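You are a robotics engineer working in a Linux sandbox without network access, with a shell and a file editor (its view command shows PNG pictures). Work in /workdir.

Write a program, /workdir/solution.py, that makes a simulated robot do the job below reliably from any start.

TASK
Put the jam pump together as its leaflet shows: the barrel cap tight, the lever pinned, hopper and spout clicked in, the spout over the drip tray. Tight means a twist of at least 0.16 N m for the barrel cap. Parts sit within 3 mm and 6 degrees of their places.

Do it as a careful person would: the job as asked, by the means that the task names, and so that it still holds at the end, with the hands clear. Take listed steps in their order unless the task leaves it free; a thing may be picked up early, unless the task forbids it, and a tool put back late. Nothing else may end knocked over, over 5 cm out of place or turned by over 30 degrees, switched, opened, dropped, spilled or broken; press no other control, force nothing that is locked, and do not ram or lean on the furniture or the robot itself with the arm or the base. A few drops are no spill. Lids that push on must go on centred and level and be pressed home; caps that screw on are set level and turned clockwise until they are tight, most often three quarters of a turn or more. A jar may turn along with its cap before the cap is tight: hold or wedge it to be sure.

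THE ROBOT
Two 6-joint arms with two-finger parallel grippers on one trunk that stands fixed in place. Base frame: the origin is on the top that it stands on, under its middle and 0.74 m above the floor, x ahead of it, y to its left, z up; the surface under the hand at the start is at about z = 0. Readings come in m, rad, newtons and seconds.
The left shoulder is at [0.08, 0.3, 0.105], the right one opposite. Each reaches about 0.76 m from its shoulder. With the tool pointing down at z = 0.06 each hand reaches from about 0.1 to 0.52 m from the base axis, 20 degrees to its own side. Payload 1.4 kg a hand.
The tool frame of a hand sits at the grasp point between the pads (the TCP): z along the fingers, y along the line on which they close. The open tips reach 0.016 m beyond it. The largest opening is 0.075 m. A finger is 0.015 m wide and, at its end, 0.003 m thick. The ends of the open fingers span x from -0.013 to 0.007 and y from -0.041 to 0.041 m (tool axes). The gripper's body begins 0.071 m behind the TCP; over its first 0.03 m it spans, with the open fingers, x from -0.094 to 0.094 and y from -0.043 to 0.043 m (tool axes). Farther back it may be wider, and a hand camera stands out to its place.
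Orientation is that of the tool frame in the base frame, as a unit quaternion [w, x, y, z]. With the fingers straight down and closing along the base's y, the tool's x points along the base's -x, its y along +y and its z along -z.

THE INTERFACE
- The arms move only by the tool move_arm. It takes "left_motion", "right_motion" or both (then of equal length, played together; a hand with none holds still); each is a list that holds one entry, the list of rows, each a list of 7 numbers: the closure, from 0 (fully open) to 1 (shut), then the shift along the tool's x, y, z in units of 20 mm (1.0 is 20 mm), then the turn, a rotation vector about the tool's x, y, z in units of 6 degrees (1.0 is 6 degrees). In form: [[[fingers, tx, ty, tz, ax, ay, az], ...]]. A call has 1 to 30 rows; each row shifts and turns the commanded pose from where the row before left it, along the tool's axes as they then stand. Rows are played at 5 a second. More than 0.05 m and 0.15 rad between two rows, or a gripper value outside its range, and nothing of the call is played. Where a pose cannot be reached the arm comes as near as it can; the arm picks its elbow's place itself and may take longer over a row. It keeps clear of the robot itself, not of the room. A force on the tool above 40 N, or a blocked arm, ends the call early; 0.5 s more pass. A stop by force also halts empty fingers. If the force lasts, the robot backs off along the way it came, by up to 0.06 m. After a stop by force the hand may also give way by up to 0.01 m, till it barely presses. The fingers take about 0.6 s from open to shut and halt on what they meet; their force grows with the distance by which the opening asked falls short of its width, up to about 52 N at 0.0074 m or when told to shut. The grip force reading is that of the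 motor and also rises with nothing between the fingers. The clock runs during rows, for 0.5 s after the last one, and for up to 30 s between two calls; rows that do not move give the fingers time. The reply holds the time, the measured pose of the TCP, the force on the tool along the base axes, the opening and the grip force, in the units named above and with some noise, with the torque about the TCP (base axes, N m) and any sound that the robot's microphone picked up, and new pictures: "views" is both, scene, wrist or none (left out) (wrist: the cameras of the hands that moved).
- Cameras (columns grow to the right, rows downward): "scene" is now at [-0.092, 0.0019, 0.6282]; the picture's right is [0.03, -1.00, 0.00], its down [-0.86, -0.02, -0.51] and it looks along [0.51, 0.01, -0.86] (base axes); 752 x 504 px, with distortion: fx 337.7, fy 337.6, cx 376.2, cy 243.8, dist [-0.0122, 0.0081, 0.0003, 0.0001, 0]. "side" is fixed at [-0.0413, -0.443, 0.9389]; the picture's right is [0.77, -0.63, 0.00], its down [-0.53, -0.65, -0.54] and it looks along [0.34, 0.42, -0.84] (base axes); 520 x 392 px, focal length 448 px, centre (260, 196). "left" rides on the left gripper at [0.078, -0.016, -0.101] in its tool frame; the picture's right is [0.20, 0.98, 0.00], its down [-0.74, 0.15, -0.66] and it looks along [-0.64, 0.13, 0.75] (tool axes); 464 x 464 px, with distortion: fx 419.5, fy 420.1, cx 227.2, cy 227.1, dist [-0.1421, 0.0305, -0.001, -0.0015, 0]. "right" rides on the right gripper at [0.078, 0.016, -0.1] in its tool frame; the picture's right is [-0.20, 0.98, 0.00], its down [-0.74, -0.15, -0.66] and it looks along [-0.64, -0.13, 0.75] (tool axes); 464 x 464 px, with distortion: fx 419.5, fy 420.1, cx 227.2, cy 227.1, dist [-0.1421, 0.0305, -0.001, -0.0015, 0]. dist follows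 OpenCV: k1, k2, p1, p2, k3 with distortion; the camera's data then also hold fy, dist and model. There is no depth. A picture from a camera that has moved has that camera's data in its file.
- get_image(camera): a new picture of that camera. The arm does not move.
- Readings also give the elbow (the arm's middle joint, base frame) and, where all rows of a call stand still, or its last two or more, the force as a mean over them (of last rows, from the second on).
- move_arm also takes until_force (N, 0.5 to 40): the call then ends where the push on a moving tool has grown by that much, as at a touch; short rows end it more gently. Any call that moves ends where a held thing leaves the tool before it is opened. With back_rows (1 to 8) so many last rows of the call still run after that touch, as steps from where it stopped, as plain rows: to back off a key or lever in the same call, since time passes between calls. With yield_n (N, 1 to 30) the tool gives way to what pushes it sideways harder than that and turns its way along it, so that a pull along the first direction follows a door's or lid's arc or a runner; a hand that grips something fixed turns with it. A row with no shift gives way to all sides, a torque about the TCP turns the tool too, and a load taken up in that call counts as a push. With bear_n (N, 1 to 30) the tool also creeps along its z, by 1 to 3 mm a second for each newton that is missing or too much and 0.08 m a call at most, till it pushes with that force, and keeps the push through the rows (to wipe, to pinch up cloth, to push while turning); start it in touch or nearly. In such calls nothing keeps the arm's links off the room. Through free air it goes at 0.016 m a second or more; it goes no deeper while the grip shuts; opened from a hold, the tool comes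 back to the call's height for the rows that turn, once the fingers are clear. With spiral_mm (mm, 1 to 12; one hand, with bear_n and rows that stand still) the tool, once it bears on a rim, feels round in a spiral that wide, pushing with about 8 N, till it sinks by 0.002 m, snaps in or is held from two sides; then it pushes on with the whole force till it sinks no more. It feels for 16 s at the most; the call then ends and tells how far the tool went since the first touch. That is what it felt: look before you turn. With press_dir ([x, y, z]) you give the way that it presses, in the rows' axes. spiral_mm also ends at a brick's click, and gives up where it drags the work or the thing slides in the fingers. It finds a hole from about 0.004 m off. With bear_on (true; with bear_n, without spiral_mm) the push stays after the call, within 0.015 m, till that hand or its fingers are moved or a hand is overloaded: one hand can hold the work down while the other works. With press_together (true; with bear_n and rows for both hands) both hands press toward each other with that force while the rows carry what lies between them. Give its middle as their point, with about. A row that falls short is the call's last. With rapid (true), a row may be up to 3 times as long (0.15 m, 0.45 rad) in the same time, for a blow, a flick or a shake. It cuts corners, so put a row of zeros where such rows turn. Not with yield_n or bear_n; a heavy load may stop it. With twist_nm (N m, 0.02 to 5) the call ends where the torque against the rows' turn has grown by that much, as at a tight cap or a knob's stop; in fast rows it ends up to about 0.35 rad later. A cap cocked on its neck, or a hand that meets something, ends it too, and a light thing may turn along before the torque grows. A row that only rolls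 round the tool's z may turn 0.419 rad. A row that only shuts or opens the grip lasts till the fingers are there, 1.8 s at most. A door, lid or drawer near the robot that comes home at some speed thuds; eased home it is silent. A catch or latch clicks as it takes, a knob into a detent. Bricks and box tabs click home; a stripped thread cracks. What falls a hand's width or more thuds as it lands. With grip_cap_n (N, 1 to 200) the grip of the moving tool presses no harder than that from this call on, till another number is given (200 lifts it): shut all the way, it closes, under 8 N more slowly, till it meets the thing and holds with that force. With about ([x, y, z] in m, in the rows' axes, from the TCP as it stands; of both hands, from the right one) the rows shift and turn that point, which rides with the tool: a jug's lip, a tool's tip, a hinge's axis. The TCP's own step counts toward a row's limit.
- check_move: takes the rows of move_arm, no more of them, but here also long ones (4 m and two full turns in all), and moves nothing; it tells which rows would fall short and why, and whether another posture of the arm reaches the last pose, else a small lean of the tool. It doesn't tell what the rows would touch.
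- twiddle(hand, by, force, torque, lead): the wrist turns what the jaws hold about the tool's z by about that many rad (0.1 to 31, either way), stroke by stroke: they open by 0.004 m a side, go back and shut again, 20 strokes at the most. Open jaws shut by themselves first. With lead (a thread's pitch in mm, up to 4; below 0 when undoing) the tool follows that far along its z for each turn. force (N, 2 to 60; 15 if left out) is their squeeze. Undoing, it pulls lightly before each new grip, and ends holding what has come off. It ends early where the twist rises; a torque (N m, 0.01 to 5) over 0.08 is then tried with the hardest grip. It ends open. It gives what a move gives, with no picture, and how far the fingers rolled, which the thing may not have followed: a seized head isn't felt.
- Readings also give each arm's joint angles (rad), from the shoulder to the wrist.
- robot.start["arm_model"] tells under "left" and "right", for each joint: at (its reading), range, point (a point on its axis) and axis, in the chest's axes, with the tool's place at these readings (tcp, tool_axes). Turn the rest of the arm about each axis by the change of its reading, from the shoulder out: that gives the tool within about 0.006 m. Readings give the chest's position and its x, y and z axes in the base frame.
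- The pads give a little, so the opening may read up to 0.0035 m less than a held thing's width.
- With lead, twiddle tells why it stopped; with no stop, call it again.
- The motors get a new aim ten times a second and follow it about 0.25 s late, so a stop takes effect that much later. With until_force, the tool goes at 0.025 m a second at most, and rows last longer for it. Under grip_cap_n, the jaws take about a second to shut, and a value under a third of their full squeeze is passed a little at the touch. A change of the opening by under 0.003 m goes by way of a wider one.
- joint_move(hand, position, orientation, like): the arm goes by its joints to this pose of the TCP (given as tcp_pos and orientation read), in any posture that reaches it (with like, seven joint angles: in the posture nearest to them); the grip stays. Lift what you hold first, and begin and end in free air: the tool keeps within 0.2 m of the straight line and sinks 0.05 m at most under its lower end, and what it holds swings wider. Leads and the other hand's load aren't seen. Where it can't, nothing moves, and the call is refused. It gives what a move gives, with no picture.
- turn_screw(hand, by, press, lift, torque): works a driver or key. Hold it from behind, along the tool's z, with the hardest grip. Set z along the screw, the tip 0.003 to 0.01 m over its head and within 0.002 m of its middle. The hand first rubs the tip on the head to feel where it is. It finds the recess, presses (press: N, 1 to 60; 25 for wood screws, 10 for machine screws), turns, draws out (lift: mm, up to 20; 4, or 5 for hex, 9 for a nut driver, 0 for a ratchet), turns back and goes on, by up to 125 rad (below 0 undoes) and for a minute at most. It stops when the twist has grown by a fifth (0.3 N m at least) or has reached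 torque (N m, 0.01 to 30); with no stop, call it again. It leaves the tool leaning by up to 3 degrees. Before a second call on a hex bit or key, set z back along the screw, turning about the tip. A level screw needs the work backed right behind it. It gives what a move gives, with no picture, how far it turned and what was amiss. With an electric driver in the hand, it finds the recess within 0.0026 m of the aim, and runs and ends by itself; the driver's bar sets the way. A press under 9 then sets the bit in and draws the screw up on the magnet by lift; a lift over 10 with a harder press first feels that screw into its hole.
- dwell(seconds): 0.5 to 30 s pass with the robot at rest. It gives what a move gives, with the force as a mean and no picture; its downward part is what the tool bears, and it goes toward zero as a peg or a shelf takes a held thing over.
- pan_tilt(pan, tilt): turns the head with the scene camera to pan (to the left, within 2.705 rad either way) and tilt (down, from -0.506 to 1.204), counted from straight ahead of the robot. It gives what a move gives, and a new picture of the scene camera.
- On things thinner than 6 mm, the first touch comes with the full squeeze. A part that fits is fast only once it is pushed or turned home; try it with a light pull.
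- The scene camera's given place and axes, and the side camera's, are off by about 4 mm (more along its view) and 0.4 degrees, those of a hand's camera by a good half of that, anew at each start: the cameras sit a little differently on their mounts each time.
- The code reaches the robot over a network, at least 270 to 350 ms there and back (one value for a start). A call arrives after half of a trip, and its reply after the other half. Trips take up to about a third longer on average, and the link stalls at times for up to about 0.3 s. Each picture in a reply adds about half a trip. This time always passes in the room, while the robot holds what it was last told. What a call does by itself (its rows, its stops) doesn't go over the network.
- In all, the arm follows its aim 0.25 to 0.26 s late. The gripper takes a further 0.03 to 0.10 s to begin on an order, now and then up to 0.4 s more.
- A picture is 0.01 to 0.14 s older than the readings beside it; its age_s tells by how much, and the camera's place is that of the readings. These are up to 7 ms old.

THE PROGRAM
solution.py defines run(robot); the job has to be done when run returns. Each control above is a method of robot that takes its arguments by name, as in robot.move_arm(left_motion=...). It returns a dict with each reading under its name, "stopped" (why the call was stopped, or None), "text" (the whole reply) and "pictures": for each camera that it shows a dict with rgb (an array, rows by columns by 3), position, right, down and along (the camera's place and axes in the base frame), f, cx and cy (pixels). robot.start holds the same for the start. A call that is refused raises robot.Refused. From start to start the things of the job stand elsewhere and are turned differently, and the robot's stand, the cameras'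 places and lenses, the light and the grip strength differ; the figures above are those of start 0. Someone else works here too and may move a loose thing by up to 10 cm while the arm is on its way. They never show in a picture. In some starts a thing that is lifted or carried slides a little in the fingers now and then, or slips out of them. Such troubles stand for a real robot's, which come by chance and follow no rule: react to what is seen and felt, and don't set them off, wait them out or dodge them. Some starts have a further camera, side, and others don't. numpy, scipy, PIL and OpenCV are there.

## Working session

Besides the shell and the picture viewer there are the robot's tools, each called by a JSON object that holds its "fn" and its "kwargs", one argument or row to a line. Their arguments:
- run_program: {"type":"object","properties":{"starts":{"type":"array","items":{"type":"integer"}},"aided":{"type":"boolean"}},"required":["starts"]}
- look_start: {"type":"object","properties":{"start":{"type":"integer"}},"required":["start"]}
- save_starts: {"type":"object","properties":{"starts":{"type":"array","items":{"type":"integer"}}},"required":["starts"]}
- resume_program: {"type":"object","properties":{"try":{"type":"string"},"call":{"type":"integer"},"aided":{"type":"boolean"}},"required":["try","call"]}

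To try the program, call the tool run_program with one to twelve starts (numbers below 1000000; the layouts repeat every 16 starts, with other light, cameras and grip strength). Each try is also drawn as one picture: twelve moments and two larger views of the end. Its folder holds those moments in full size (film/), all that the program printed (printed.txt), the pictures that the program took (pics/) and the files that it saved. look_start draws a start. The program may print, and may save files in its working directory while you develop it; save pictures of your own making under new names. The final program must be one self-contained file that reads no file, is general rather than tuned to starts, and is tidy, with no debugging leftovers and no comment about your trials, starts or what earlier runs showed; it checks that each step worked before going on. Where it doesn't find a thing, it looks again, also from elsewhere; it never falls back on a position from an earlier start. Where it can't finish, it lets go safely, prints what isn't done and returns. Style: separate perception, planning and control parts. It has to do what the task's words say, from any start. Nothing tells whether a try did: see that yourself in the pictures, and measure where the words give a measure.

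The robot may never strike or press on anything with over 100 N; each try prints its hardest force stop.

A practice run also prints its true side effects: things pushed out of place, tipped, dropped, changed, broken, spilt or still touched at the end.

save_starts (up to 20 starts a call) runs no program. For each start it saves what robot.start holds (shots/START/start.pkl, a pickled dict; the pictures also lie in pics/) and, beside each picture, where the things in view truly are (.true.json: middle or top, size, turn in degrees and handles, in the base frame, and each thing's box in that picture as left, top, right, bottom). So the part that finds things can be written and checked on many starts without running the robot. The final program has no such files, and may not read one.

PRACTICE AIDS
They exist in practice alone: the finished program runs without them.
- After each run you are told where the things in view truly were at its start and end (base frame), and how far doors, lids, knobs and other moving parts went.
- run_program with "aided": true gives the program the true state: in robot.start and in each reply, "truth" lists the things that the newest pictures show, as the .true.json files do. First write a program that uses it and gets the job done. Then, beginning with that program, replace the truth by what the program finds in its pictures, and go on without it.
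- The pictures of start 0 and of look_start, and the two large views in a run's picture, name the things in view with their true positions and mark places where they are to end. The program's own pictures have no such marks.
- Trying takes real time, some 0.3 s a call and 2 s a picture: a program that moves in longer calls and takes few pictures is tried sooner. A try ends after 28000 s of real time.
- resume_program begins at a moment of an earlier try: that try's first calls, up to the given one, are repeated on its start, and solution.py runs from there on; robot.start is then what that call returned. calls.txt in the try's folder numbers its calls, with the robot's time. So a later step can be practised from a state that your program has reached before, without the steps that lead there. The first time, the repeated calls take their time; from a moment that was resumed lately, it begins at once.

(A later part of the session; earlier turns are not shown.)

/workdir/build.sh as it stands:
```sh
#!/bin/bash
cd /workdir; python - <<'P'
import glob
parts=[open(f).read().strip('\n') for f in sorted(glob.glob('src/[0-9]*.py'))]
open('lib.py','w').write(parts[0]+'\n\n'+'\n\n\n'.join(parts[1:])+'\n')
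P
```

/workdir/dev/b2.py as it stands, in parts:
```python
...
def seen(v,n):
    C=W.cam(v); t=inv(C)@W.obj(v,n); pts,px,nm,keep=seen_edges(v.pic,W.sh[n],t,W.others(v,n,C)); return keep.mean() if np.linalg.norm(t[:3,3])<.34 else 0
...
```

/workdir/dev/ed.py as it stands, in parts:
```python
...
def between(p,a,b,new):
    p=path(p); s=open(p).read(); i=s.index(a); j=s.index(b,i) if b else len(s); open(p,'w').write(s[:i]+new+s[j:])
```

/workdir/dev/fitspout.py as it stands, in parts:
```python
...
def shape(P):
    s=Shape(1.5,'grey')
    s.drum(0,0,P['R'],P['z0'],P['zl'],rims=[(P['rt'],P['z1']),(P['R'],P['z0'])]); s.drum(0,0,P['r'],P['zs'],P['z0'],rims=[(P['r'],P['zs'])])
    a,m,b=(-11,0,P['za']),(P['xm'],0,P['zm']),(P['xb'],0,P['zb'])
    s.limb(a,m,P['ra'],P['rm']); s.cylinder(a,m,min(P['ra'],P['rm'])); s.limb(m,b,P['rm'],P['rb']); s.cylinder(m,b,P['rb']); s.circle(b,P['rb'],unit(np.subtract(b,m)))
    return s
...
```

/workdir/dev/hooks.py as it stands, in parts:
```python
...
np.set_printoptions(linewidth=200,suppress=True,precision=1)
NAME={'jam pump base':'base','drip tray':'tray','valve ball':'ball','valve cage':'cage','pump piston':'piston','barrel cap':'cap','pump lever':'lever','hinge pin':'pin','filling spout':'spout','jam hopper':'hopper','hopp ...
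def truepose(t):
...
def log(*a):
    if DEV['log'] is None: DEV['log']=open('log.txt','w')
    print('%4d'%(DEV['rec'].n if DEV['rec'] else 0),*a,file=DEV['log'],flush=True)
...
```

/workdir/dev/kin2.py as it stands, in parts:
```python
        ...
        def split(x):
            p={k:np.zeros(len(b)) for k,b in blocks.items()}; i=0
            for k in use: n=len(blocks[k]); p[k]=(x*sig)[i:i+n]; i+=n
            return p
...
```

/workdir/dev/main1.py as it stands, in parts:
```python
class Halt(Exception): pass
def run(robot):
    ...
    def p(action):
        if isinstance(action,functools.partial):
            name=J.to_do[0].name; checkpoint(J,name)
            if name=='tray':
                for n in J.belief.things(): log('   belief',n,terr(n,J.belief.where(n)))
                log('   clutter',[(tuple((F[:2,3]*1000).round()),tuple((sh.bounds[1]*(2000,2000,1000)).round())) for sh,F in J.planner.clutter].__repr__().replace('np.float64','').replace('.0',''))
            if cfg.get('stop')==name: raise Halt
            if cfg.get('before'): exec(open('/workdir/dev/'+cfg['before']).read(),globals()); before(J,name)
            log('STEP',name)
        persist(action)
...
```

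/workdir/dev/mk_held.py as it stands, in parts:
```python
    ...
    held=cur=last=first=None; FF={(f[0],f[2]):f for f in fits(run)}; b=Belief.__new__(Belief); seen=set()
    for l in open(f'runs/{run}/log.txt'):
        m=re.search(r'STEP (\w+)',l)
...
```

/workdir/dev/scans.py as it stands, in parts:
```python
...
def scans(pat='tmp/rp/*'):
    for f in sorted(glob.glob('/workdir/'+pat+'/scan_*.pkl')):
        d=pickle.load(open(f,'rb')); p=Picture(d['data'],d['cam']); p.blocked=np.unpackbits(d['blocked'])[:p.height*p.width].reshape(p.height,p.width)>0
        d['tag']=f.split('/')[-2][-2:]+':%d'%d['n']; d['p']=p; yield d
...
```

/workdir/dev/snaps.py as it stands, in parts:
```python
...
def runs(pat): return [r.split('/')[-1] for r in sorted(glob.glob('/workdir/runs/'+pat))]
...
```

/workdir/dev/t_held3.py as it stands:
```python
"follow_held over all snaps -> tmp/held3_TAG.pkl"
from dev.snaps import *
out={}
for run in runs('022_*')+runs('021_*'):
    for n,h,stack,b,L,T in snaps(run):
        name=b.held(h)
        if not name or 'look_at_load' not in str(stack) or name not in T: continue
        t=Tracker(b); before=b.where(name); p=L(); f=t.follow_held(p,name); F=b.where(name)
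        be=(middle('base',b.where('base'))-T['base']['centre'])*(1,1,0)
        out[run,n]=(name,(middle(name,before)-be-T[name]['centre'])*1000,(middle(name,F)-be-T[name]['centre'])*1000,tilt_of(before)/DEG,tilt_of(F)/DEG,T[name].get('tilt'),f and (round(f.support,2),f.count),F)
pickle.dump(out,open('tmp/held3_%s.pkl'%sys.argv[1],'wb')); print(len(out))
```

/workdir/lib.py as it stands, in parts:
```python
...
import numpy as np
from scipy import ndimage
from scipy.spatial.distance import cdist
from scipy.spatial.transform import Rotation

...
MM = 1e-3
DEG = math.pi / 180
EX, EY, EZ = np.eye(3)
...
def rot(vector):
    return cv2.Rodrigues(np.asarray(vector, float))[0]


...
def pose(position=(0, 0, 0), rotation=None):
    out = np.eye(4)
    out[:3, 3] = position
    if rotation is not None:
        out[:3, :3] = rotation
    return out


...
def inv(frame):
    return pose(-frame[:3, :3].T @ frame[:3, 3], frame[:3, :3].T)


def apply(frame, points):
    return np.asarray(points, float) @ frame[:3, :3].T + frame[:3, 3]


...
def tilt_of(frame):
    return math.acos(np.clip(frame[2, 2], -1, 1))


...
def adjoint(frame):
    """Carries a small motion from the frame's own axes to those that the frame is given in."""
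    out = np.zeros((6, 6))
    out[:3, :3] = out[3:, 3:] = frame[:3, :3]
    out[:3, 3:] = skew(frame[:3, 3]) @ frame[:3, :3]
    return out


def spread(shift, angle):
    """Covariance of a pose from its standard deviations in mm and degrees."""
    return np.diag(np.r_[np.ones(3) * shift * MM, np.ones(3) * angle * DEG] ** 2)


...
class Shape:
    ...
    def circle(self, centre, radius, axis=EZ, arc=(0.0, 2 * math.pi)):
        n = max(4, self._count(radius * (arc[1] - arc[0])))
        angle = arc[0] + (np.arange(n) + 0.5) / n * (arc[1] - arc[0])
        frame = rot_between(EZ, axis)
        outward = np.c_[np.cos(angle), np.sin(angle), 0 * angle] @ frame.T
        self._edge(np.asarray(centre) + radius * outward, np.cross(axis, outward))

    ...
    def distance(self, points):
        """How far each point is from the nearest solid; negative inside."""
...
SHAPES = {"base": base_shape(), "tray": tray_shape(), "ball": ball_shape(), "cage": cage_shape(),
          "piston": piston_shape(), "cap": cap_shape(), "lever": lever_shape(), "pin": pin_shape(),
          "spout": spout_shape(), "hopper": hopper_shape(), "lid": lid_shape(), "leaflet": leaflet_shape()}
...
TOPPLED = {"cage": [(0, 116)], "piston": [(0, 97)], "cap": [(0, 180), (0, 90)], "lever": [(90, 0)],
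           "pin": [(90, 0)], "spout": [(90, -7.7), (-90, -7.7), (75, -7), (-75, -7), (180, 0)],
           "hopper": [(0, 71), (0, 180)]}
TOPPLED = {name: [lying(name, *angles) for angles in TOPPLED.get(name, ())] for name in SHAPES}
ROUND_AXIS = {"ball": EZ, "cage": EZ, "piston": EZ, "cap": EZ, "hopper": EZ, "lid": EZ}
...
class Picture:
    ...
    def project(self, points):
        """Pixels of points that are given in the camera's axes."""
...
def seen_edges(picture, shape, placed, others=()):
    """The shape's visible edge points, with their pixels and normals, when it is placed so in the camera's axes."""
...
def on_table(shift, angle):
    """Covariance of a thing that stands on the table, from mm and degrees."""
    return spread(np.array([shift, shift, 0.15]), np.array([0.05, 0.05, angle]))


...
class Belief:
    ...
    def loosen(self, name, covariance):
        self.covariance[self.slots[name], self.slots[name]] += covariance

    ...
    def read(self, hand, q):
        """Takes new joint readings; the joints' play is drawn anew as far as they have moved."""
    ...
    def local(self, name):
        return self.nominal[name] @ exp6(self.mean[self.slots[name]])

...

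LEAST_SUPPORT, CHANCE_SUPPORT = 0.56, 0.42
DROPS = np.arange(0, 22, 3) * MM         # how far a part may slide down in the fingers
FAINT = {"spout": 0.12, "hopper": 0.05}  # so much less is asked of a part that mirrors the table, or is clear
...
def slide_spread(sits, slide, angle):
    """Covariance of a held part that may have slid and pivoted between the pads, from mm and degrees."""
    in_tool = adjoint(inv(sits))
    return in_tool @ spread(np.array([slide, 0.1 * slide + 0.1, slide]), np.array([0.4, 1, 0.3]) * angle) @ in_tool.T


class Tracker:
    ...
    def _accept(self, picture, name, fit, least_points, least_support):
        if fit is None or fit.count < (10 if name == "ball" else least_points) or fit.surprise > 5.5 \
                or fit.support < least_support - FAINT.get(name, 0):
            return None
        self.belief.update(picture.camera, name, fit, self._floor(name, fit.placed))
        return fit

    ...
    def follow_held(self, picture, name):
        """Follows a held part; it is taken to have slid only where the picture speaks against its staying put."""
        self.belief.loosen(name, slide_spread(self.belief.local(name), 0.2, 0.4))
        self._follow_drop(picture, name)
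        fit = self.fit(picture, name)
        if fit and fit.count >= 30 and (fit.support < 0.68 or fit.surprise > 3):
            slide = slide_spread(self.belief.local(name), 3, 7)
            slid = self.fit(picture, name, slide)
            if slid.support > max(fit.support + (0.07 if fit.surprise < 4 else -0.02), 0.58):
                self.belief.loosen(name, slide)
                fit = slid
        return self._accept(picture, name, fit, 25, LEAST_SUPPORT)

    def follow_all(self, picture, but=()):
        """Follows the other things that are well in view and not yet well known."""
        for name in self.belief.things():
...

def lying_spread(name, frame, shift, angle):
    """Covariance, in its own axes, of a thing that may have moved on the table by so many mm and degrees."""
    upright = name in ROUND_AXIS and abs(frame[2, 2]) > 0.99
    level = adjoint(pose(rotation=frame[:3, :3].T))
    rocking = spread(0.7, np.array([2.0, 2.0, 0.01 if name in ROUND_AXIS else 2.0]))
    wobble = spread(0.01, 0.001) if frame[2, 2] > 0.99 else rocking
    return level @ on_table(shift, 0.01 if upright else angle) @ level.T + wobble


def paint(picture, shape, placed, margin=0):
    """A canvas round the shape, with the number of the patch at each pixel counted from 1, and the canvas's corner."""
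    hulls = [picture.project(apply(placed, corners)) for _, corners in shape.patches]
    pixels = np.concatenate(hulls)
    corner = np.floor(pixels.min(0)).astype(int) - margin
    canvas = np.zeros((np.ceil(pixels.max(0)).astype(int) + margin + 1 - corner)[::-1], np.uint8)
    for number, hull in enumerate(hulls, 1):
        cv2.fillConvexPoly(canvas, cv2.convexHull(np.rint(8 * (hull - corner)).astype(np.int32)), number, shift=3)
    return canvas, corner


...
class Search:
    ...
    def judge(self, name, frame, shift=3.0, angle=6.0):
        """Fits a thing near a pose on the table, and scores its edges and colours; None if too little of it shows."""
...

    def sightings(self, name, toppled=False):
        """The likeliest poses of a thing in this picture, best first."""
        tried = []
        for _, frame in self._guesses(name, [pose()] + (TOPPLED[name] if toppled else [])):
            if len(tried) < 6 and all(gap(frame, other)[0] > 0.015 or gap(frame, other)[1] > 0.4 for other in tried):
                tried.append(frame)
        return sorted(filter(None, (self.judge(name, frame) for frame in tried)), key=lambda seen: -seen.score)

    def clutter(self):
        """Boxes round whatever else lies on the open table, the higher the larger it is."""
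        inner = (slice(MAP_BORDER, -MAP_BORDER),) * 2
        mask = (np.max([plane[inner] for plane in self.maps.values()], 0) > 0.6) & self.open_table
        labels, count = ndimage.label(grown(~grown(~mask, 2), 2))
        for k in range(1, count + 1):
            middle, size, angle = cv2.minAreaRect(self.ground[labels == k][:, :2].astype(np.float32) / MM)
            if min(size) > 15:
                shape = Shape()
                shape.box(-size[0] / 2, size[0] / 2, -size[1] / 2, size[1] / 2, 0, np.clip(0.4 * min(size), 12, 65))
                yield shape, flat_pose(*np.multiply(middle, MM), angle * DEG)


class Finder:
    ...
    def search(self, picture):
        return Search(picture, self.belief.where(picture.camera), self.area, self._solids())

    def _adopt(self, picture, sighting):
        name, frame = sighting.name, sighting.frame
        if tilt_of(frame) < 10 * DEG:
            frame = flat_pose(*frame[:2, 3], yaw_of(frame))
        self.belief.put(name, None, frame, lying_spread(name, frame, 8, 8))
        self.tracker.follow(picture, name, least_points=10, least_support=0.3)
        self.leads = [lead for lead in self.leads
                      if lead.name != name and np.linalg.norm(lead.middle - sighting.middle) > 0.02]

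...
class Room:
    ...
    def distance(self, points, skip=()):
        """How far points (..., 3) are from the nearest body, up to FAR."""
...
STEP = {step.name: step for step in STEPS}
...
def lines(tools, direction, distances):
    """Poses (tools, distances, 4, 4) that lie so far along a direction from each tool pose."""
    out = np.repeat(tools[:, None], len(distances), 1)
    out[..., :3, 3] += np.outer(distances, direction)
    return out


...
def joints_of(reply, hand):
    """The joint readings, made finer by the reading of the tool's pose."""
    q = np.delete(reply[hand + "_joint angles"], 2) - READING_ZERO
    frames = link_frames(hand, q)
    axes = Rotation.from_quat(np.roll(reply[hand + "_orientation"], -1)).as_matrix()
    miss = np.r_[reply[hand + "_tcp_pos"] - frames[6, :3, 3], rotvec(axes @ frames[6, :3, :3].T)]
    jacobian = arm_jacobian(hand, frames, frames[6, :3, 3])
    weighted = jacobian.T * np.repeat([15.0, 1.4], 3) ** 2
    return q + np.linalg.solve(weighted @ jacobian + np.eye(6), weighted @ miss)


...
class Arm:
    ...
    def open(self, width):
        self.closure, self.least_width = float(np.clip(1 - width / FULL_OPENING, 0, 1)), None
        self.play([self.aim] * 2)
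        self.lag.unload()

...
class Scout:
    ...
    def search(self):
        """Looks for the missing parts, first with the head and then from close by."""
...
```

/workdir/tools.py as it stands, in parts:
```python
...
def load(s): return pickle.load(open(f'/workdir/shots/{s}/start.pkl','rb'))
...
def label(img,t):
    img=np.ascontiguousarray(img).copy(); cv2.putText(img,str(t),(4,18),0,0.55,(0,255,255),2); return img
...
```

```bash
cd /workdir; awk '$1>=515 && $1<=560' runs/022_start97/log.txt | grep -v "settle\|route" | cut -c1-200 | head -50; awk '$1>=500 && $1<=504' runs/022_start98/log.txt | cut -c1-200
```

```text
 515    misses lid False sup 0.85 n 343 sur 0.6
 515    misses hopper False sup 0.76 n 589 sur 0.4
 515    sight spout 1.29 no  far err 3 tilt 88/75 yaw 37
 515   scan scene camera missing ['spout'] 1.5s
 516    misses lid False sup 0.85 n 342 sur 0.6
 516    misses hopper False sup 0.77 n 589 sur 0.4
 516   scan scene camera missing ['spout'] 0.4s
 517    misses lid False sup 0.84 n 342 sur 0.6
 517    misses hopper False sup 0.79 n 589 sur 0.6
 517   scan scene camera missing ['spout'] 0.2s
 517   focus [261.4 195.    8.1]
 520      fit r base OK  sup 0.80 n 214 sur 1.4 d [-0.3  0.2  1.4] [0.1 0.  0.1] vs truth [-1.4  0.4  0. ]
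 520      fit r tray OK  sup 0.71 n 144 sur 2.2 d [-0.7  0.5  4.1] [ 0.1  0.1 -0. ] vs truth [-1.4 -1.1 -1.2]
 520      fit r hopper OK  sup 0.71 n 266 sur 1.4 d [-0.5  0.  -0.6] [-0.  -0.   0.1] vs truth [0.1 0.1 0. ]
 520      fit r lid OK  sup 0.72 n 289 sur 0.9 d [-0.3 -0.2 -0.4] [-0.1 -0.   0. ] vs truth [-0.5 -0.1 -0.7]
 520    sight spout 1.02 YES close err 2 tilt 87/75 yaw 36
 520      fit r spout OK  sup 0.56 n 197 sur 0.7 d [0.3 1.  0.2] [ 1.2 -0.2 -0.2] vs truth [ 1.3 -0.1  1.8]
 520   scan right camera missing [] 1.5s
 520   MOVE spout 0.94 right ('73/40', array([-47.7, -12.4,  33. ])) False PINCH 1.3s
 525      fit r spout OK  sup 0.50 n 202 sur 2.2 d [-2.1  0.6  1. ] [ 4.6 -0.4 -0.4] vs truth [ 0.1 -1.6  2.8]
 525      fit r hopper OK  sup 0.63 n 206 sur 1.7 d [ 1.3 -0.9  1.2] [ 0.  -0.  -0.2] vs truth [0.3 0.2 0. ]
 527      fit r spout OK  sup 0.55 n 174 sur 0.6 d [-0.2 -0.3  0. ] [ 0.1 -0.1  0. ] vs truth [-1.7 -1.8  2.3]
 527      fit r hopper OK  sup 0.76 n 127 sur 1.1 d [ 0.4  0.5 -0.6] [-0.1  0.   0. ] vs truth [0.3 0.2 0. ]
 530     shut w 5.3 F 33.9 True
 532      fit r spout OK  sup 0.64 n 29 sur 3.1 d [  1.  -13.    1.6] [ -2.5  -4.4 -14.7] vs truth [-0.4 -3.9  7.9]
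 533    misses lid False sup 0.86 n 343 sur 0.7
 533    misses hopper False sup 0.89 n 128 sur 0.4
 533   MOVE spout 0.67 left ('24/86/-80', array([-1.6, -0.4, 36.3])) False MEET [ 228.4 -111.7  164. ] [-47.8   7.8 -13.9] 0.3s
 537      fit r spout OK  sup 0.70 n 25 sur 0.7 d [-0.8 -1.3  0.5] [-0.3 -0.2 -0.3] vs truth [-2.4 -6.2  6.8]
 541      fit l spout BAD sup 0.31 n 121 sur 6.5 d [ 0.8  8.1 -2.7] [-4.9  0.3  3.3] vs truth [-2.3 -6.2  6.8]
 541    misses spout True sup 0.31 n 121 sur 6.5
 541 TROUBLE the spout is not where it was
 542    misses lid False sup 0.86 n 343 sur 0.8
 542    misses hopper False sup 0.74 n 589 sur 0.2
 542   MOVE spout 0.65 left ('7/-3/-46', array([-1.6, -0.4, 36.3])) False MEET [196.9 -64.  161.1] [-53.2   7.5 -27.2] 0.3s
 546      fit r spout BAD sup 0.62 n 24 sur 0.5 d [-0.2 -0.1  0.1] [-0.1 -0.1 -0. ] vs truth [-3.8 -5.   7.9]
 550      fit l spout BAD sup 0.23 n 97 sur 2.5 d [-2.   2.2 -1.6] [-0.7  0.3  1.1] vs truth [-3.8 -4.8  7.1]
 550    misses spout True sup 0.23 n 97 sur 2.5
 550 TROUBLE the spout is not where it was
 551    misses lid False sup 0.85 n 343 sur 0.6
 551    misses hopper False sup 0.75 n 578 sur 0.3
 551   MOVE spout 0.65 left ('-8/6/-52', array([-1.6, -0.4, 36.3])) False MEET [358.9  79.4 174.9] [-48.   -9.6  -0.6] 0.3s
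 556      fit r spout BAD sup 0.80 n 23 sur 0.5 d [ 0.5  0.5 -0.2] [-0.2 -0.1  0.3] vs truth [-1.7 -7.1  6.6]
 560      fit l spout BAD sup 0.36 n 115 sur 5.4 d [ 5.5 -5.2  4.2] [ 2.2 -1.1 -3.5] vs truth [-1.3 -7.1  6.8]
 560    misses spout True sup 0.36 n 115 sur 5.4
 560 TROUBLE the spout is not where it was
 500     settle 1 calls [ 0.4  0.1 -0.7] 0.17 deg sag [-0.  0. -1.  0.  1.  0.] play [1. 3. 2. 2. 2. 1.]
 501     shut w 20.2 F 33.8 True
 503      fit r pin OK  sup 0.80 n 34 sur 2.9 d [ 0.3 -2.1 -5.3] [-16.6   1.9  -3.1] vs truth [ 1.6 -1.3 -6.8]
 503     route right 2 0.1s
```

```bash
cd /workdir; cat > tmp/q.py <<'E'
from dev.snaps import *
A=pickle.load(open('tmp/held3_old.pkl','rb'))
for k,a in A.items():
    tt=a[5] or 0
    if a[0]=='pin' and tt>80: tt=abs(tt-92)
    if a[0]=='ball': continue
    if np.linalg.norm(a[2]-a[1])>3 or abs(a[3]-a[4])>4: print(k,a[0],'before',a[1],'%.0f'%a[3],'after',a[2],'%.0f'%a[4],a[6],'true tilt',a[5])
E
PYTHONPATH=. python tmp/q.py | sed 's/np.float64//' | cut -c1-170
```

```text
Traceback (most recent call last):
  File "/workdir/tmp/q.py", line 1, in <module>
    from dev.snaps import *
  File "/workdir/dev/snaps.py", line 2, in <module>
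    from dev.scans import *
  File "/workdir/dev/scans.py", line 2, in <module>
    from dev.data import *
  File "/workdir/dev/data.py", line 3, in <module>
    from dev.rec import *
  File "/workdir/dev/rec.py", line 2, in <module>
    from dev.models import *
  File "/workdir/dev/models.py", line 2, in <module>
    from tools import *
  File "/workdir/tools.py", line 1, in <module>
    import pickle, json, numpy as np, cv2, glob
ModuleNotFoundError: No module named 'cv2'
```

```bash
cd /workdir; echo $PYTHONPATH; cat > py <<'E'
#!/bin/bash
cd /workdir; OMP_NUM_THREADS=1 PYTHONPATH=/workdir:$PYTHONPATH exec python "$@"
E
chmod +x py; ./py tmp/q.py | sed 's/np.float64//' | cut -c1-170
```

```text
('022_start102', 571) spout before [-1.5 -0.5 -0.7] 0 after [-0.8 -1.1  1.9] 6 ((0.61), 89) true tilt 0
('022_start102', 729) lid before [ 0.7  0.7 -1.2] 0 after [-0.6  1.4 -1. ] 5 ((0.72), 250) true tilt 5
('022_start103', 669) spout before [-10.8   2.8  -0. ] 0 after [-10.6   3.4  -4.4] 6 ((0.47), 138) true tilt 176
('022_start103', 723) spout before [-10.4   2.9  -2.7] 0 after [ -3.1   2.2 -16.2] 13 ((0.6), 110) true tilt 170
('022_start105', 661) lever before [-0.5 -0.9 -8.1] 1 after [  0.2  -2.1 -34.4] 15 ((0.64), 190) true tilt 5
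('022_start105', 697) lever before [-3.8  1.7 -0.2] 1 after [ 2.3  2.4 -0.2] 5 ((0.69), 93) true tilt 1
('022_start105', 844) lever before [ 4.9  0.8 -1.7] 1 after [ 7.1  1.5 -3.7] 8 ((0.69), 120) true tilt 8
('022_start105', 856) lever before [ 8.6  3.1 -3.4] 0 after [ 9.5  2.  -7.3] 1 ((0.64), 108) true tilt 11
('022_start105', 868) lever before [-4.  -7.3 -6.8] 1 after [-1.9 -4.4 -4.3] 11 ((0.65), 106) true tilt 11
('022_start96', 373) lever before [-2.4 -1.2 17.2] 95 after [-3.  -1.5  7.2] 95 ((0.75), 94) true tilt 91
('022_start97', 532) spout before [-1.3 -3.2  2.5] 81 after [ 0.  -3.9  7.9] 84 ((0.64), 29) true tilt 77
('022_start98', 84) tray before [ 0.3 -1.1  3.5] 0 after [ 0.3 -1.  -1.8] 0 ((0.88), 185) true tilt 0
('022_start98', 260) cap before [ 0.6 -0.7  7.3] 0 after [ 0.8 -0.7  0.5] 0 ((0.8), 129) true tilt 0
('022_start98', 405) lever before [-3.1 -1.6  1.7] 81 after [-3.1 -1.3  0.9] 90 ((0.85), 116) true tilt 89
('022_start98', 431) lever before [2.  0.6 6.1] 2 after [2.2 1.  0.1] 3 ((0.76), 129) true tilt 4
('022_start98', 503) pin before [-0.  -0.6 -0.4] 9 after [ 1.6 -1.3 -6.8] 18 ((0.8), 34) true tilt 90
('022_start98', 507) pin before [ 3.1  1.4 -6.9] 10 after [  4.1   4.9 -10. ] 10 ((0.77), 38) true tilt 105
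('022_start98', 668) spout before [ 1.  -1.7 -3.4] 91 after [-1.6  0.2 -3. ] 86 ((0.64), 140) true tilt 90
('021_start85', 90) tray before [-6.6  0.  -4.5] 0 after [-9.5  0.5 -5.2] 1 ((0.84), 149) true tilt 22
('021_start85', 146) tray before [-6.2  0.2 -5. ] 1 after [  0.9   0.7 -14.3] 3 ((0.89), 173) true tilt 24
('021_start85', 204) tray before [ 3.2 -1.9 -6.1] 0 after [  4.9  -2.1 -13.1] 3 ((0.91), 145) true tilt 24
('021_start88', 72) tray before [-0.2 -1.7  6.1] 1 after [-0.4 -1.4 -4.1] 1 ((0.8), 221) true tilt 2
('021_start91', 77) tray before [0.2 2.2 6.7] 0 after [ 0.1  2.8 -0.6] 3 ((0.88), 219) true tilt 2
```

```bash
cd /workdir; cat > tmp/q.py <<'E'
from dev.snaps import *
A=pickle.load(open('tmp/held3_old.pkl','rb'))
for n in STEP:
    v=[a for a in A.values() if a[0]==n]; c=np.array([a[6][1] for a in v if a[6]]); s=np.array([a[6][0] for a in v if a[6]])
    print(n,len(v),'rejected',len(v)-len(c),'count',np.percentile(c,[0,10,50,90]) if len(c) else '','sup',(np.percentile(s,[0,10,50,90])*100).round() if len(c) else '')
E
./py tmp/q.py
```

```text
tray 149 rejected 1 count [131.  163.7 199.  217.3] sup [56. 69. 80. 89.]
ball 65 rejected 0 count [13.  14.  15.  15.6] sup [84. 92. 96. 99.]
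cage 67 rejected 12 count [125.  145.  148.  158.8] sup [76. 80. 86. 90.]
piston 59 rejected 12 count [168.  201.6 253.  262. ] sup [75. 78. 83. 88.]
cap 56 rejected 0 count [108.  115.5 154.  161.5] sup [71. 82. 87. 91.]
lever 98 rejected 3 count [ 63.   88.  104.  114.6] sup [60. 63. 78. 86.]
pin 65 rejected 0 count [ 26.   48.4  64.  135.2] sup [59. 62. 79. 85.]
spout 78 rejected 14 count [ 25.   78.5 133.  140. ] sup [44. 48. 73. 85.]
hopper 26 rejected 0 count [181.  187.  250.  286.5] sup [57. 58. 63. 68.]
lid 20 rejected 0 count [247.  247.9 250.5 253. ] sup [72. 74. 81. 82.]
```

```bash
cd /workdir; cat > tmp/e.py <<'E'
from dev.ed import *
sub('34_','''LEAST_SUPPORT, CHANCE_SUPPORT = 0.56, 0.42
''','''LEAST_SUPPORT, CHANCE_SUPPORT, FEW_EDGES = 0.56, 0.42, 45
''')
between('34_','''        if fit and fit.count >= 30 and (fit.support < 0.68''','''        return self._accept(picture, name, fit, 25''','''        if fit and fit.count >= 30 and (fit.support < 0.68 or fit.surprise > 3):
            slide = slide_spread(self.belief.local(name), 3, 7)
            slid = self.fit(picture, name, slide)
            support = np.interp(slid.count / max(0.8 * fit.count, FEW_EDGES), (0, 1), (CHANCE_SUPPORT, slid.support))
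            if support > max(fit.support + (0.07 if fit.surprise < 4 else -0.02), 0.58):
                self.belief.loosen(name, slide)
                fit = slid
        if fit and name != "ball" and fit.count < FEW_EDGES and fit.surprise > 2:
            return None
''')
E
./py tmp/e.py; ./build.sh; sed -i "s/for run in runs('022_\*')+runs('021_\*'):/for run in (runs('022_*')+runs('021_*') if len(sys.argv)<3 else sys.argv[2:]):/" dev/t_held3.py; (./py -m dev.t_held3 new > tmp/held3.log 2>&1 &) ; grep -n "TROUBLE\|LOSE\|MOVE\|sight\|INJECT" runs/022_start105/log.txt | sed -n 8,60p | cut -c1-230
```

```text
18:   8    sight pin 1.66 YES far err 4 tilt 0/90 yaw -1
20:   8    sight cage 1.35 YES far err 4 tilt 0/0
22:   8    sight ball 1.83 YES far err 4 tilt 0/0
30:  10    sight tray 1.28 no  far err 5 tilt 0/0 yaw 179
31:  10    sight spout 1.35 no  far err 3 tilt 0/0 yaw 4
70:  42    sight spout 1.14 YES close err 4 tilt 0/0 yaw -1
77:  45    sight tray 1.41 YES close err 4 tilt 0/0 yaw 180
105:  46   MOVE tray 1.06 left ('43/25', array([25.6, -5.3, 22.5])) False  0.2s
144:  80 TROUBLE the tray is not home
154:  81   MOVE tray 1.11 right ('86/36', array([25.6,  7.8, 22.1])) False  0.1s
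165:  91 TROUBLE the tray is not where it was
166:  91   LOSE tray {'name': 'drip tray', 'centre': [0.313, 0.06, 0.02], 'size': [0.096, 0.052, 0.017], 'yaw': 86.0, 'tilt': 0, 'foot_top_z': [0.011, 0.028]}
186:  96    sight tray 1.02 no  far err 645 tilt 0/0 yaw -174
207:  98    sight tray 1.10 no  far err 200 tilt 0/0 yaw 6
214: 101    sight tray 1.03 no  close err 207 tilt 0/0 yaw 3
225: 107    sight tray 1.01 no  close err 208 tilt 0/0 yaw 4
262: 129    sight tray 0.89 no  close err 204 tilt 0/0 yaw 4
281: 134   MOVE ball 0.64 left ('15/25', array([-4.2,  0. , 19.6])) False  0.2s
314: 163   MOVE cage 0.89 left ('45/-10', array([ 1.6,  0. , 33. ])) (array([130.,  40.]), 0)  1.0s
341: 191   MOVE cage 1.45 left ('-75/35', array([-6.4,  0. , 33.1])) False  0.2s
389: 228   MOVE piston 1.58 right ('15/35', array([-4.3,  0. , 76.1])) False  0.1s
400: 240   INJECTED DROP piston at [383.4 -46.7 209.8] over base [ 17.9 -85.3 209.7]
401: 241 TROUBLE the piston slipped out of the right hand
402: 242   LOSE piston {'name': 'pump piston', 'centre': [0.391, -0.184, 0.01], 'size': [0.026, 0.026, 0.08], 'yaw': -128.0, 'tilt': 97, 'foot_top_z': [-0.008, 0.028]}
416: 245    sight piston 1.54 no  far err 2 tilt 97/97
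424: 246    sight piston 0.96 no  far err 893 tilt 95/97
432: 247    sight piston 1.47 no  far err 2 tilt 96/97
439: 250    sight piston 1.44 YES close err 2 tilt 97/97
442: 250   MOVE piston 1.34 right ('69/10', array([-6.3,  0. ,  8.3])) False PINCH 0.5s
459: 262   MOVE piston 1.31 left ('69/137', array([-4.8,  0. , 75.8])) False MEET [331.9 -62.3 285.5] [-47.7 -28.9  94. ] 0.6s
475: 280   MOVE piston 1.57 left ('-70/69/45', array([-5.4,  0.1, 75.2])) False  0.1s
510: 310   MOVE cap 1.60 right ('30/30', array([-6. ,  0. , 20.4])) False  0.1s
629: 467   MOVE lever 0.91 right ('94/40', array([-63.2,   0. ,  19.8])) False  0.1s
640: 477 TROUBLE the lever slipped out of the right hand
641: 478   LOSE lever {'name': 'pump lever', 'centre': [0.162, -0.122, 0.009], 'size': [0.018, 0.163, 0.018], 'yaw': 4.0, 'tilt': 0, 'foot_top_z': [0.0, 0.018]}
651: 481    sight lever 1.58 no  far err 2 tilt 0/0 yaw 0
662: 483    sight lever 1.57 no  far err 2 tilt 0/0 yaw 0
667: 487    sight lever 1.63 YES close err 2 tilt 0/0 yaw 0
670: 487   MOVE lever 0.71 right ('94/45', array([-64.3,   0. ,  19.3])) False  0.1s
683: 502   INJECTED DROP lever at [278.5 -55.1 192.3] over base [ -86.  -101.5  192.3]
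684: 503 TROUBLE the lever slipped out of the right hand
685: 504   LOSE lever {'name': 'pump lever', 'centre': [0.257, -0.077, 0.017], 'size': [0.018, 0.163, 0.018], 'yaw': -41.0, 'tilt': 7, 'foot_top_z': [-0.001, 0.034]}
695: 507    sight lever 1.28 no  far err 9 tilt 0/7 yaw 176
706: 509    sight lever 1.36 no  far err 9 tilt 0/7 yaw -4
717: 518    sight lever 0.92 no  close err 943 tilt 0/7 yaw -139
722: 521    sight lever 0.88 no  close err 936 tilt 101/7 yaw -136
728: 525    sight lever 0.86 no  close err 9 tilt 0/7 yaw -177
734: 529    sight lever 0.77 no  close err 978 tilt 0/7 yaw -139
749: 538    sight lever 0.95 no  close err 12 tilt 90/7 yaw 178
763: 546    sight lever 1.20 YES close err 9 tilt 0/7 yaw -2
766: 546   MOVE lever 1.01 right ('47/40', array([-63.2,   0. ,  19.8])) False  0.6s
771: 552 TROUBLE the lever is not where it was
772: 552   LOSE lever {'name': 'pump lever', 'centre': [0.257, -0.077, 0.017], 'size': [0.018, 0.163, 0.018], 'yaw': -41.0, 'tilt': 7, 'foot_top_z': [-0.001, 0.034]}
```

```bash
cd /workdir; cat > dev/t_slips.py <<'E'
from dev.snaps import *
import re
for run in runs(sys.argv[1] if len(sys.argv)>1 else '02[012]_*')+(runs('019_*') if len(sys.argv)<2 else []):
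    L=open(f'runs/{run}/log.txt').read().split('\n'); R=None; shut=0; inj=-9
    for i,l in enumerate(L):
        if 'shut w' in l: shut=int(l.split()[0])
        if 'INJECTED' in l: inj=int(l.split()[0])
        m=re.search(r'(\d+) TROUBLE the (\w+) slipped out of the (\w+)',l)
        if m and int(m[1])-inj>2:
            R=R or {n:r for n,k,a,r in read(run)}; n=int(m[1]); h=m[3]
            B=[t for t in R[0]['truth'] if t['name']=='jam pump base'][0]['centre']
            lose=next((x for x in L[i:i+6] if 'LOSE' in x),''); t=eval(lose[lose.index('{'):]) if '{' in lose else {}
            print(run,m[2],'calls',n-shut,'dt %.1f'%(R[n]['t']-R[shut]['t']),'moved',(np.array(R[n][h+'_tcp_pos'])-R[shut][h+'_tcp_pos'])*1000,'from base',(np.array(R[n][h+'_tcp_pos'])-B)[:2]*1000,'->',t and (np.array(t['centre'])-(B[0],B[1],0))*1000,t.get('tilt'))
E
./py dev/t_slips.py
```

```text
021_start81 tray calls 3 dt 7.0 moved [125.  109.6  54.9] from base [-85.3 -12.9] -> [-77.  -6.  26.] 0
021_start91 lever calls 3 dt 7.1 moved [-47.8   4.9  45.4] from base [   1.3 -215.1] -> [   0. -241.    9.] 0
022_start103 lever calls 3 dt 6.4 moved [  0.2  25.6 138.4] from base [  60.8 -223.2] -> [  41. -247.    9.] 0
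022_start105 lever calls 1 dt 2.6 moved [ 1.2 -0.3 50.1] from base [-209.2 -154.3] -> [-212. -163.    9.] 0
022_start96 lever calls 1 dt 2.5 moved [ 0.5  0.3 46.2] from base [  73.4 -315. ] -> [  85. -291.    8.] 90
022_start98 lever calls 3 dt 6.2 moved [  5.8 -22.  176.8] from base [ 136.8 -140. ] -> [132. -99.   9.] 0
022_start98 lever calls 3 dt 7.8 moved [-61.8  35.4 176.4] from base [  72.2 -106.3] -> [  82. -124.    8.] 90
022_start98 lid calls 1 dt 2.6 moved [ 0.  -0.3 44.9] from base [ 84.  167.1] -> [ 85. 164.  17.] 0
019_start48 spout calls 1 dt 1.9 moved [ 1.1 -0.6 42.3] from base [-222.3  209.4] -> [-267.  187.   10.] 83
019_start49 piston calls 3 dt 6.3 moved [ 33.9 107.2 131.3] from base [  18.9 -112.8] -> [  99. -127.   12.] 93
019_start62 cage calls 3 dt 5.7 moved [-10.5 -49.5  84.2] from base [171.8 224.1] -> [184. 238.  12.] 117
```

```bash
cd /workdir; cat > tmp/e.py <<'E'
from dev.ed import *
sub('00_','''from scipy import ndimage
''','''from scipy import ndimage
from scipy.optimize import linprog
''')
between('36_','def lying_spread','def paint','''def lies_flat(frame):
    return frame[2, 2] > math.cos(2 * DEG) and frame[2, 3] < 0.004


def lying_spread(name, frame, shift, angle):
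    """Covariance, in its own axes, of a thing that may have moved on the table by so many mm and degrees."""
    upright = name in ROUND_AXIS and abs(frame[2, 2]) > 0.999
    level = adjoint(pose(rotation=frame[:3, :3].T))
    rocking = spread(1.0, np.array([2.5, 2.5, 0.01 if name in ROUND_AXIS else 2.5]))
    wobble = spread(0.01, 0.001) if lies_flat(frame) else rocking
    return level @ on_table(shift, 0.01 if upright else angle) @ level.T + wobble


def propped(name, frame, solids):
    """The pose that a part takes when it is laid so on the table but partly on other things; None if it is on none."""
    points, middle = apply(frame, SHAPES[name].cloud), apply(frame, np.mean(SHAPES[name].bounds, 0))
    probes = lines(np.array([pose(point * (1, 1, 0)) for point in points]), EZ, np.arange(1, 63, 2) * MM)[..., :3, 3]
    filled = np.any([shape.distance(apply(inv(at), probes.reshape(-1, 3))) < 0 for shape, at in solids], 0)
    sunk = (filled.reshape(len(points), -1) * (probes[..., 2] + MM)).max(1) - points[:, 2]
    x, y, _ = (points - middle).T
    rest = linprog([1, 0, 0], -np.c_[np.ones(len(x)), y, -x], -sunk, bounds=[(0, None), (-0.5, 0.5), (-0.5, 0.5)])
    if sunk.max() < 0.003 or not rest.success:
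        return None
    return pose(middle + rest.x[0] * EZ, rot(np.r_[rest.x[1:], 0])) @ pose(-middle) @ frame


''')
sub('36_','''        if tilt_of(frame) < 10 * DEG:
''','''        if lies_flat(frame):
''')
between('36_','''        return sorted(filter(None, (self.judge(name, frame) for frame in tried))''','''    def clutter''','''        seen = [self.judge(name, frame) for frame in tried]
        solids = [(shape, self.camera @ placed) for shape, placed in self.known]
        for frame in (propped(name, frame, solids) for frame in tried if upset):
            seen += [] if frame is None else [self.judge(name, frame, 6)]
        return sorted(filter(None, seen), key=lambda each: -each.score)

''')
sub('36_','''    def sightings(self, name, toppled=False):
        """The likeliest poses of a thing in this picture, best first."""''','''    def sightings(self, name, upset=False):
        """The likeliest poses of a thing in this picture, best first; an upset one may have toppled, or lean."""''')
sub('36_','(TOPPLED[name] if toppled else [])','(TOPPLED[name] if upset else [])')
E
./py tmp/e.py; ./build.sh; cat > dev/t_lean.py <<'E'
"sightings of the missing upset part in the scans of a run"
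from dev.snaps import *
import time
for spec in sys.argv[1:]:
    run,name,a,b=spec.split(':')
    for d in scans('runs/'+run):
        if not int(a)<=d['n']<=int(b) or name not in d['missing']: continue
        S=search(d); t=time.time(); seen=S.sightings(name,True); T=d['truth'][name]
        print(run[-3:],d['n'],d['cam'][0],name,'true tilt',T.get('tilt'),'%.1fs'%(time.time()-t),' | '.join('%.2f err %.0f tilt %.0f z %.0f'%(s.merit,np.linalg.norm(middle(name,s.frame)-T['centre'])*1000,tilt_of(s.frame)/DEG,s.middle[2]*1000) for s in seen[:3]))
E
grep -n "LOSE" runs/022_start{101,99,103}/log.txt | cut -c1-200 | head -12;  ./py dev/t_lean.py 022_start105:lever:504:600 022_start101:tray:50:140
```

```text
runs/022_start101/log.txt:112:  59   LOSE tray {'name': 'drip tray', 'centre': [0.268, -0.089, 0.017], 'size': [0.096, 0.052, 0.017], 'yaw': -99.0, 'tilt': 20, 'foot_top_z': [0.0, 0.034]}
runs/022_start101/log.txt:240: 114   LOSE tray {'name': 'drip tray', 'centre': [0.268, -0.089, 0.017], 'size': [0.096, 0.052, 0.017], 'yaw': -99.0, 'tilt': 20, 'foot_top_z': [0.0, 0.034]}
runs/022_start101/log.txt:295: 126   LOSE tray {'name': 'drip tray', 'centre': [0.268, -0.089, 0.017], 'size': [0.096, 0.052, 0.017], 'yaw': -99.0, 'tilt': 20, 'foot_top_z': [0.0, 0.034]}
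runs/022_start101/log.txt:351: 141   LOSE tray {'name': 'drip tray', 'centre': [0.268, -0.089, 0.017], 'size': [0.096, 0.052, 0.017], 'yaw': -99.0, 'tilt': 20, 'foot_top_z': [0.0, 0.034]}
runs/022_start101/log.txt:413: 159   LOSE tray {'name': 'drip tray', 'centre': [0.268, -0.089, 0.017], 'size': [0.096, 0.052, 0.017], 'yaw': -99.0, 'tilt': 20, 'foot_top_z': [0.0, 0.034]}
runs/022_start101/log.txt:468: 175   LOSE tray {'name': 'drip tray', 'centre': [0.268, -0.089, 0.017], 'size': [0.096, 0.052, 0.017], 'yaw': -99.0, 'tilt': 20, 'foot_top_z': [0.0, 0.034]}
runs/022_start101/log.txt:524: 191   LOSE tray {'name': 'drip tray', 'centre': [0.268, -0.089, 0.017], 'size': [0.096, 0.052, 0.017], 'yaw': -99.0, 'tilt': 20, 'foot_top_z': [0.0, 0.034]}
runs/022_start101/log.txt:585: 207   LOSE tray {'name': 'drip tray', 'centre': [0.268, -0.089, 0.017], 'size': [0.096, 0.052, 0.017], 'yaw': -99.0, 'tilt': 20, 'foot_top_z': [0.0, 0.034]}
runs/022_start99/log.txt:287: 181   LOSE piston {'name': 'pump piston', 'centre': [0.228, -0.034, 0.01], 'size': [0.026, 0.026, 0.08], 'yaw': -158.0, 'tilt': 97, 'foot_top_z': [-0.01, 0.029]}
runs/022_start99/log.txt:656: 509   LOSE spout {'name': 'filling spout', 'centre': [0.334, 0.16, 0.048], 'size': [0.022, 0.073, 0.041], 'yaw': -32.0, 'tilt': 80, 'foot_top_z': [0.006, 0.089]}
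runs/022_start99/log.txt:756: 555   LOSE spout {'name': 'filling spout', 'centre': [0.334, 0.16, 0.048], 'size': [0.022, 0.073, 0.041], 'yaw': -32.0, 'tilt': 80, 'foot_top_z': [0.006, 0.089]}
runs/022_start99/log.txt:851: 599   LOSE spout {'name': 'filling spout', 'centre': [0.334, 0.16, 0.048], 'size': [0.022, 0.073, 0.041], 'yaw': -32.0, 'tilt': 80, 'foot_top_z': [0.006, 0.089]}
105 507 s lever true tilt 7 3.6s 0.13 err 3 tilt 7 z 18 | 0.03 err 9 tilt 0 z 9 | -0.13 err 4 tilt 86 z 15
105 508 s lever true tilt 7 0.3s 
105 509 s lever true tilt 7 2.3s 0.16 err 3 tilt 5 z 14 | 0.14 err 3 tilt 6 z 17 | 0.11 err 9 tilt 0 z 9
105 513 r lever true tilt 7 2.1s 
105 518 l lever true tilt 7 3.1s -0.18 err 943 tilt 0 z 9 | -1.02 err 857 tilt 0 z 9
105 521 l lever true tilt 7 1.9s -0.21 err 935 tilt 102 z 13 | -0.24 err 907 tilt 77 z 18 | -0.38 err 889 tilt 0 z 9
105 525 r lever true tilt 7 1.7s 
105 529 l lever true tilt 7 3.8s 
105 532 r lever true tilt 7 1.4s 
105 534 r lever true tilt 7 1.6s -0.93 err 601 tilt 0 z 9 | -0.94 err 605 tilt 91 z 10 | -1.02 err 640 tilt 0 z 9
105 538 r lever true tilt 7 1.9s -0.00 err 26 tilt 8 z 19 | -0.09 err 39 tilt 12 z 25 | -0.14 err 30 tilt 88 z 7
105 542 l lever true tilt 7 0.7s -0.89 err 277 tilt 0 z 9
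105 546 l lever true tilt 7 2.6s 0.18 err 21 tilt 5 z 17 | 0.11 err 3 tilt 6 z 15 | 0.10 err 9 tilt 0 z 9
105 556 s lever true tilt 7 3.0s 0.11 err 9 tilt 0 z 9 | 0.10 err 3 tilt 6 z 16 | -0.08 err 7 tilt 85 z 11
105 557 s lever true tilt 7 0.4s 
105 558 s lever true tilt 7 2.3s 0.18 err 4 tilt 5 z 14 | 0.12 err 3 tilt 7 z 17 | 0.12 err 9 tilt 0 z 9
105 561 l lever true tilt 7 2.7s 0.16 err 8 tilt 10 z 10 | 0.06 err 10 tilt 99 z 8 | -0.00 err 27 tilt 11 z 6
105 574 s lever true tilt 7 3.7s 0.08 err 3 tilt 6 z 17 | 0.03 err 9 tilt 0 z 9 | -0.09 err 4 tilt 93 z 14
105 575 s lever true tilt 7 0.3s 
105 576 s lever true tilt 7 2.4s 0.18 err 4 tilt 5 z 14 | 0.14 err 3 tilt 7 z 18 | 0.12 err 9 tilt 0 z 9
105 580 r lever true tilt 7 2.0s 0.01 err 7 tilt 5 z 15 | -0.11 err 9 tilt 0 z 9
105 587 s lever true tilt 7 3.6s 0.12 err 3 tilt 6 z 17 | 0.06 err 9 tilt 0 z 9 | -0.09 err 8 tilt 85 z 10
105 588 s lever true tilt 7 0.3s 
105 589 s lever true tilt 7 2.2s 0.16 err 4 tilt 5 z 14 | 0.11 err 9 tilt 0 z 9 | 0.09 err 3 tilt 7 z 17
105 592 l lever true tilt 7 1.9s 0.12 err 5 tilt 3 z 12 | 0.08 err 8 tilt 0 z 9 | 0.04 err 8 tilt 91 z 10
101 62 s tray true tilt 20 1.2s 0.18 err 5 tilt 13 z 13 | 0.10 err 9 tilt 0 z 8 | 0.10 err 9 tilt 0 z 8
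101 63 s tray true tilt 20 1.4s 0.22 err 6 tilt 4 z 12 | 0.15 err 9 tilt 0 z 8 | 0.14 err 9 tilt 0 z 8
101 64 s tray true tilt 20 0.0s 
101 68 l tray true tilt 20 1.5s 0.18 err 6 tilt 14 z 11 | -0.01 err 5 tilt 10 z 12 | -0.17 err 9 tilt 0 z 8
101 73 r tray true tilt 20 0.6s 
101 76 r tray true tilt 20 0.6s -0.97 err 566 tilt 4 z 12 | -1.18 err 546 tilt 3 z 11 | -1.34 err 618 tilt 0 z 8
101 79 r tray true tilt 20 0.8s -0.29 err 184 tilt 5 z 14 | -0.43 err 185 tilt 0 z 8 | -0.46 err 207 tilt 0 z 8
101 82 l tray true tilt 20 0.5s -0.77 err 529 tilt 0 z 8 | -0.78 err 528 tilt 0 z 8 | -1.11 err 435 tilt 0 z 8
101 85 r tray true tilt 20 0.6s -0.84 err 288 tilt 9 z 12 | -1.08 err 281 tilt 0 z 8 | -1.18 err 288 tilt 0 z 8
101 87 r tray true tilt 20 0.4s 
101 91 l tray true tilt 20 0.6s -0.65 err 326 tilt 0 z 8 | -0.81 err 334 tilt 0 z 8 | -0.95 err 332 tilt 0 z 8
101 94 l tray true tilt 20 0.0s 
101 98 r tray true tilt 20 0.2s 
101 117 s tray true tilt 20 1.4s 0.13 err 7 tilt 5 z 11 | 0.11 err 5 tilt 14 z 14 | 0.10 err 9 tilt 0 z 8
101 118 s tray true tilt 20 1.4s 0.22 err 7 tilt 4 z 11 | 0.11 err 9 tilt 0 z 8 | 0.11 err 9 tilt 0 z 8
101 119 s tray true tilt 20 0.0s 
101 121 r tray true tilt 20 1.3s 0.37 err 4 tilt 11 z 14 | 0.36 err 3 tilt 11 z 14 | 0.11 err 9 tilt 0 z 8
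101 131 s tray true tilt 20 1.3s 0.19 err 5 tilt 12 z 13 | 0.18 err 7 tilt 10 z 11 | 0.10 err 9 tilt 0 z 8
101 132 s tray true tilt 20 1.5s 0.18 err 7 tilt 4 z 11 | 0.15 err 6 tilt 5 z 13 | 0.09 err 9 tilt 0 z 8
101 133 s tray true tilt 20 0.0s 
101 136 l tray true tilt 20 1.7s 0.44 err 6 tilt 7 z 11 | 0.43 err 6 tilt 6 z 11 | 0.39 err 9 tilt 0 z 8
```

```bash
cd /workdir; cat > dev/t_lean2.py <<'E'
"pictures of the best sightings"
from dev.snaps import *
ims=[]
for spec in sys.argv[1:]:
    run,name,*ns=spec.split(':')
    for d in scans('runs/'+run):
        if str(d['n']) not in ns: continue
        S=search(d); seen=S.sightings(name,True); p=d['p']; im=up(p.rgb,2) if False else cv2.resize(p.rgb,None,fx=2,fy=2,interpolation=cv2.INTER_CUBIC)
        c=p.project(apply(S.back,d['truth'][name]['centre']))*2
        for s,col in zip(seen[:1],[(0,255,0)]):
            _,px,_,_=seen_edges(p,SHAPES[name],S.back@s.frame)
            for x,y in px*2+.5: cv2.circle(im,(int(x),int(y)),1,col,-1)
        h=230 if d['cam'][0]!='s' else 115; im=np.pad(im,((500,500),(500,500),(0,0))); x,y=(c+500).astype(int)
        ims.append(label(np.ascontiguousarray(cv2.resize(im[y-h:y+h,x-h:x+h],(400,400))),'%s %d'%(run[-3:],d['n'])))
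rows=[np.hstack((ims[i:i+4]+[ims[0]*0]*3)[:4]) for i in range(0,len(ims),4)]
cv2.imwrite('tmp/a.png',np.vstack(rows)[...,::-1])
E
./py dev/t_lean2.py 022_start105:lever:538:546:561:592 022_start101:tray:63:68:121:136
```

```text
(no output)
```

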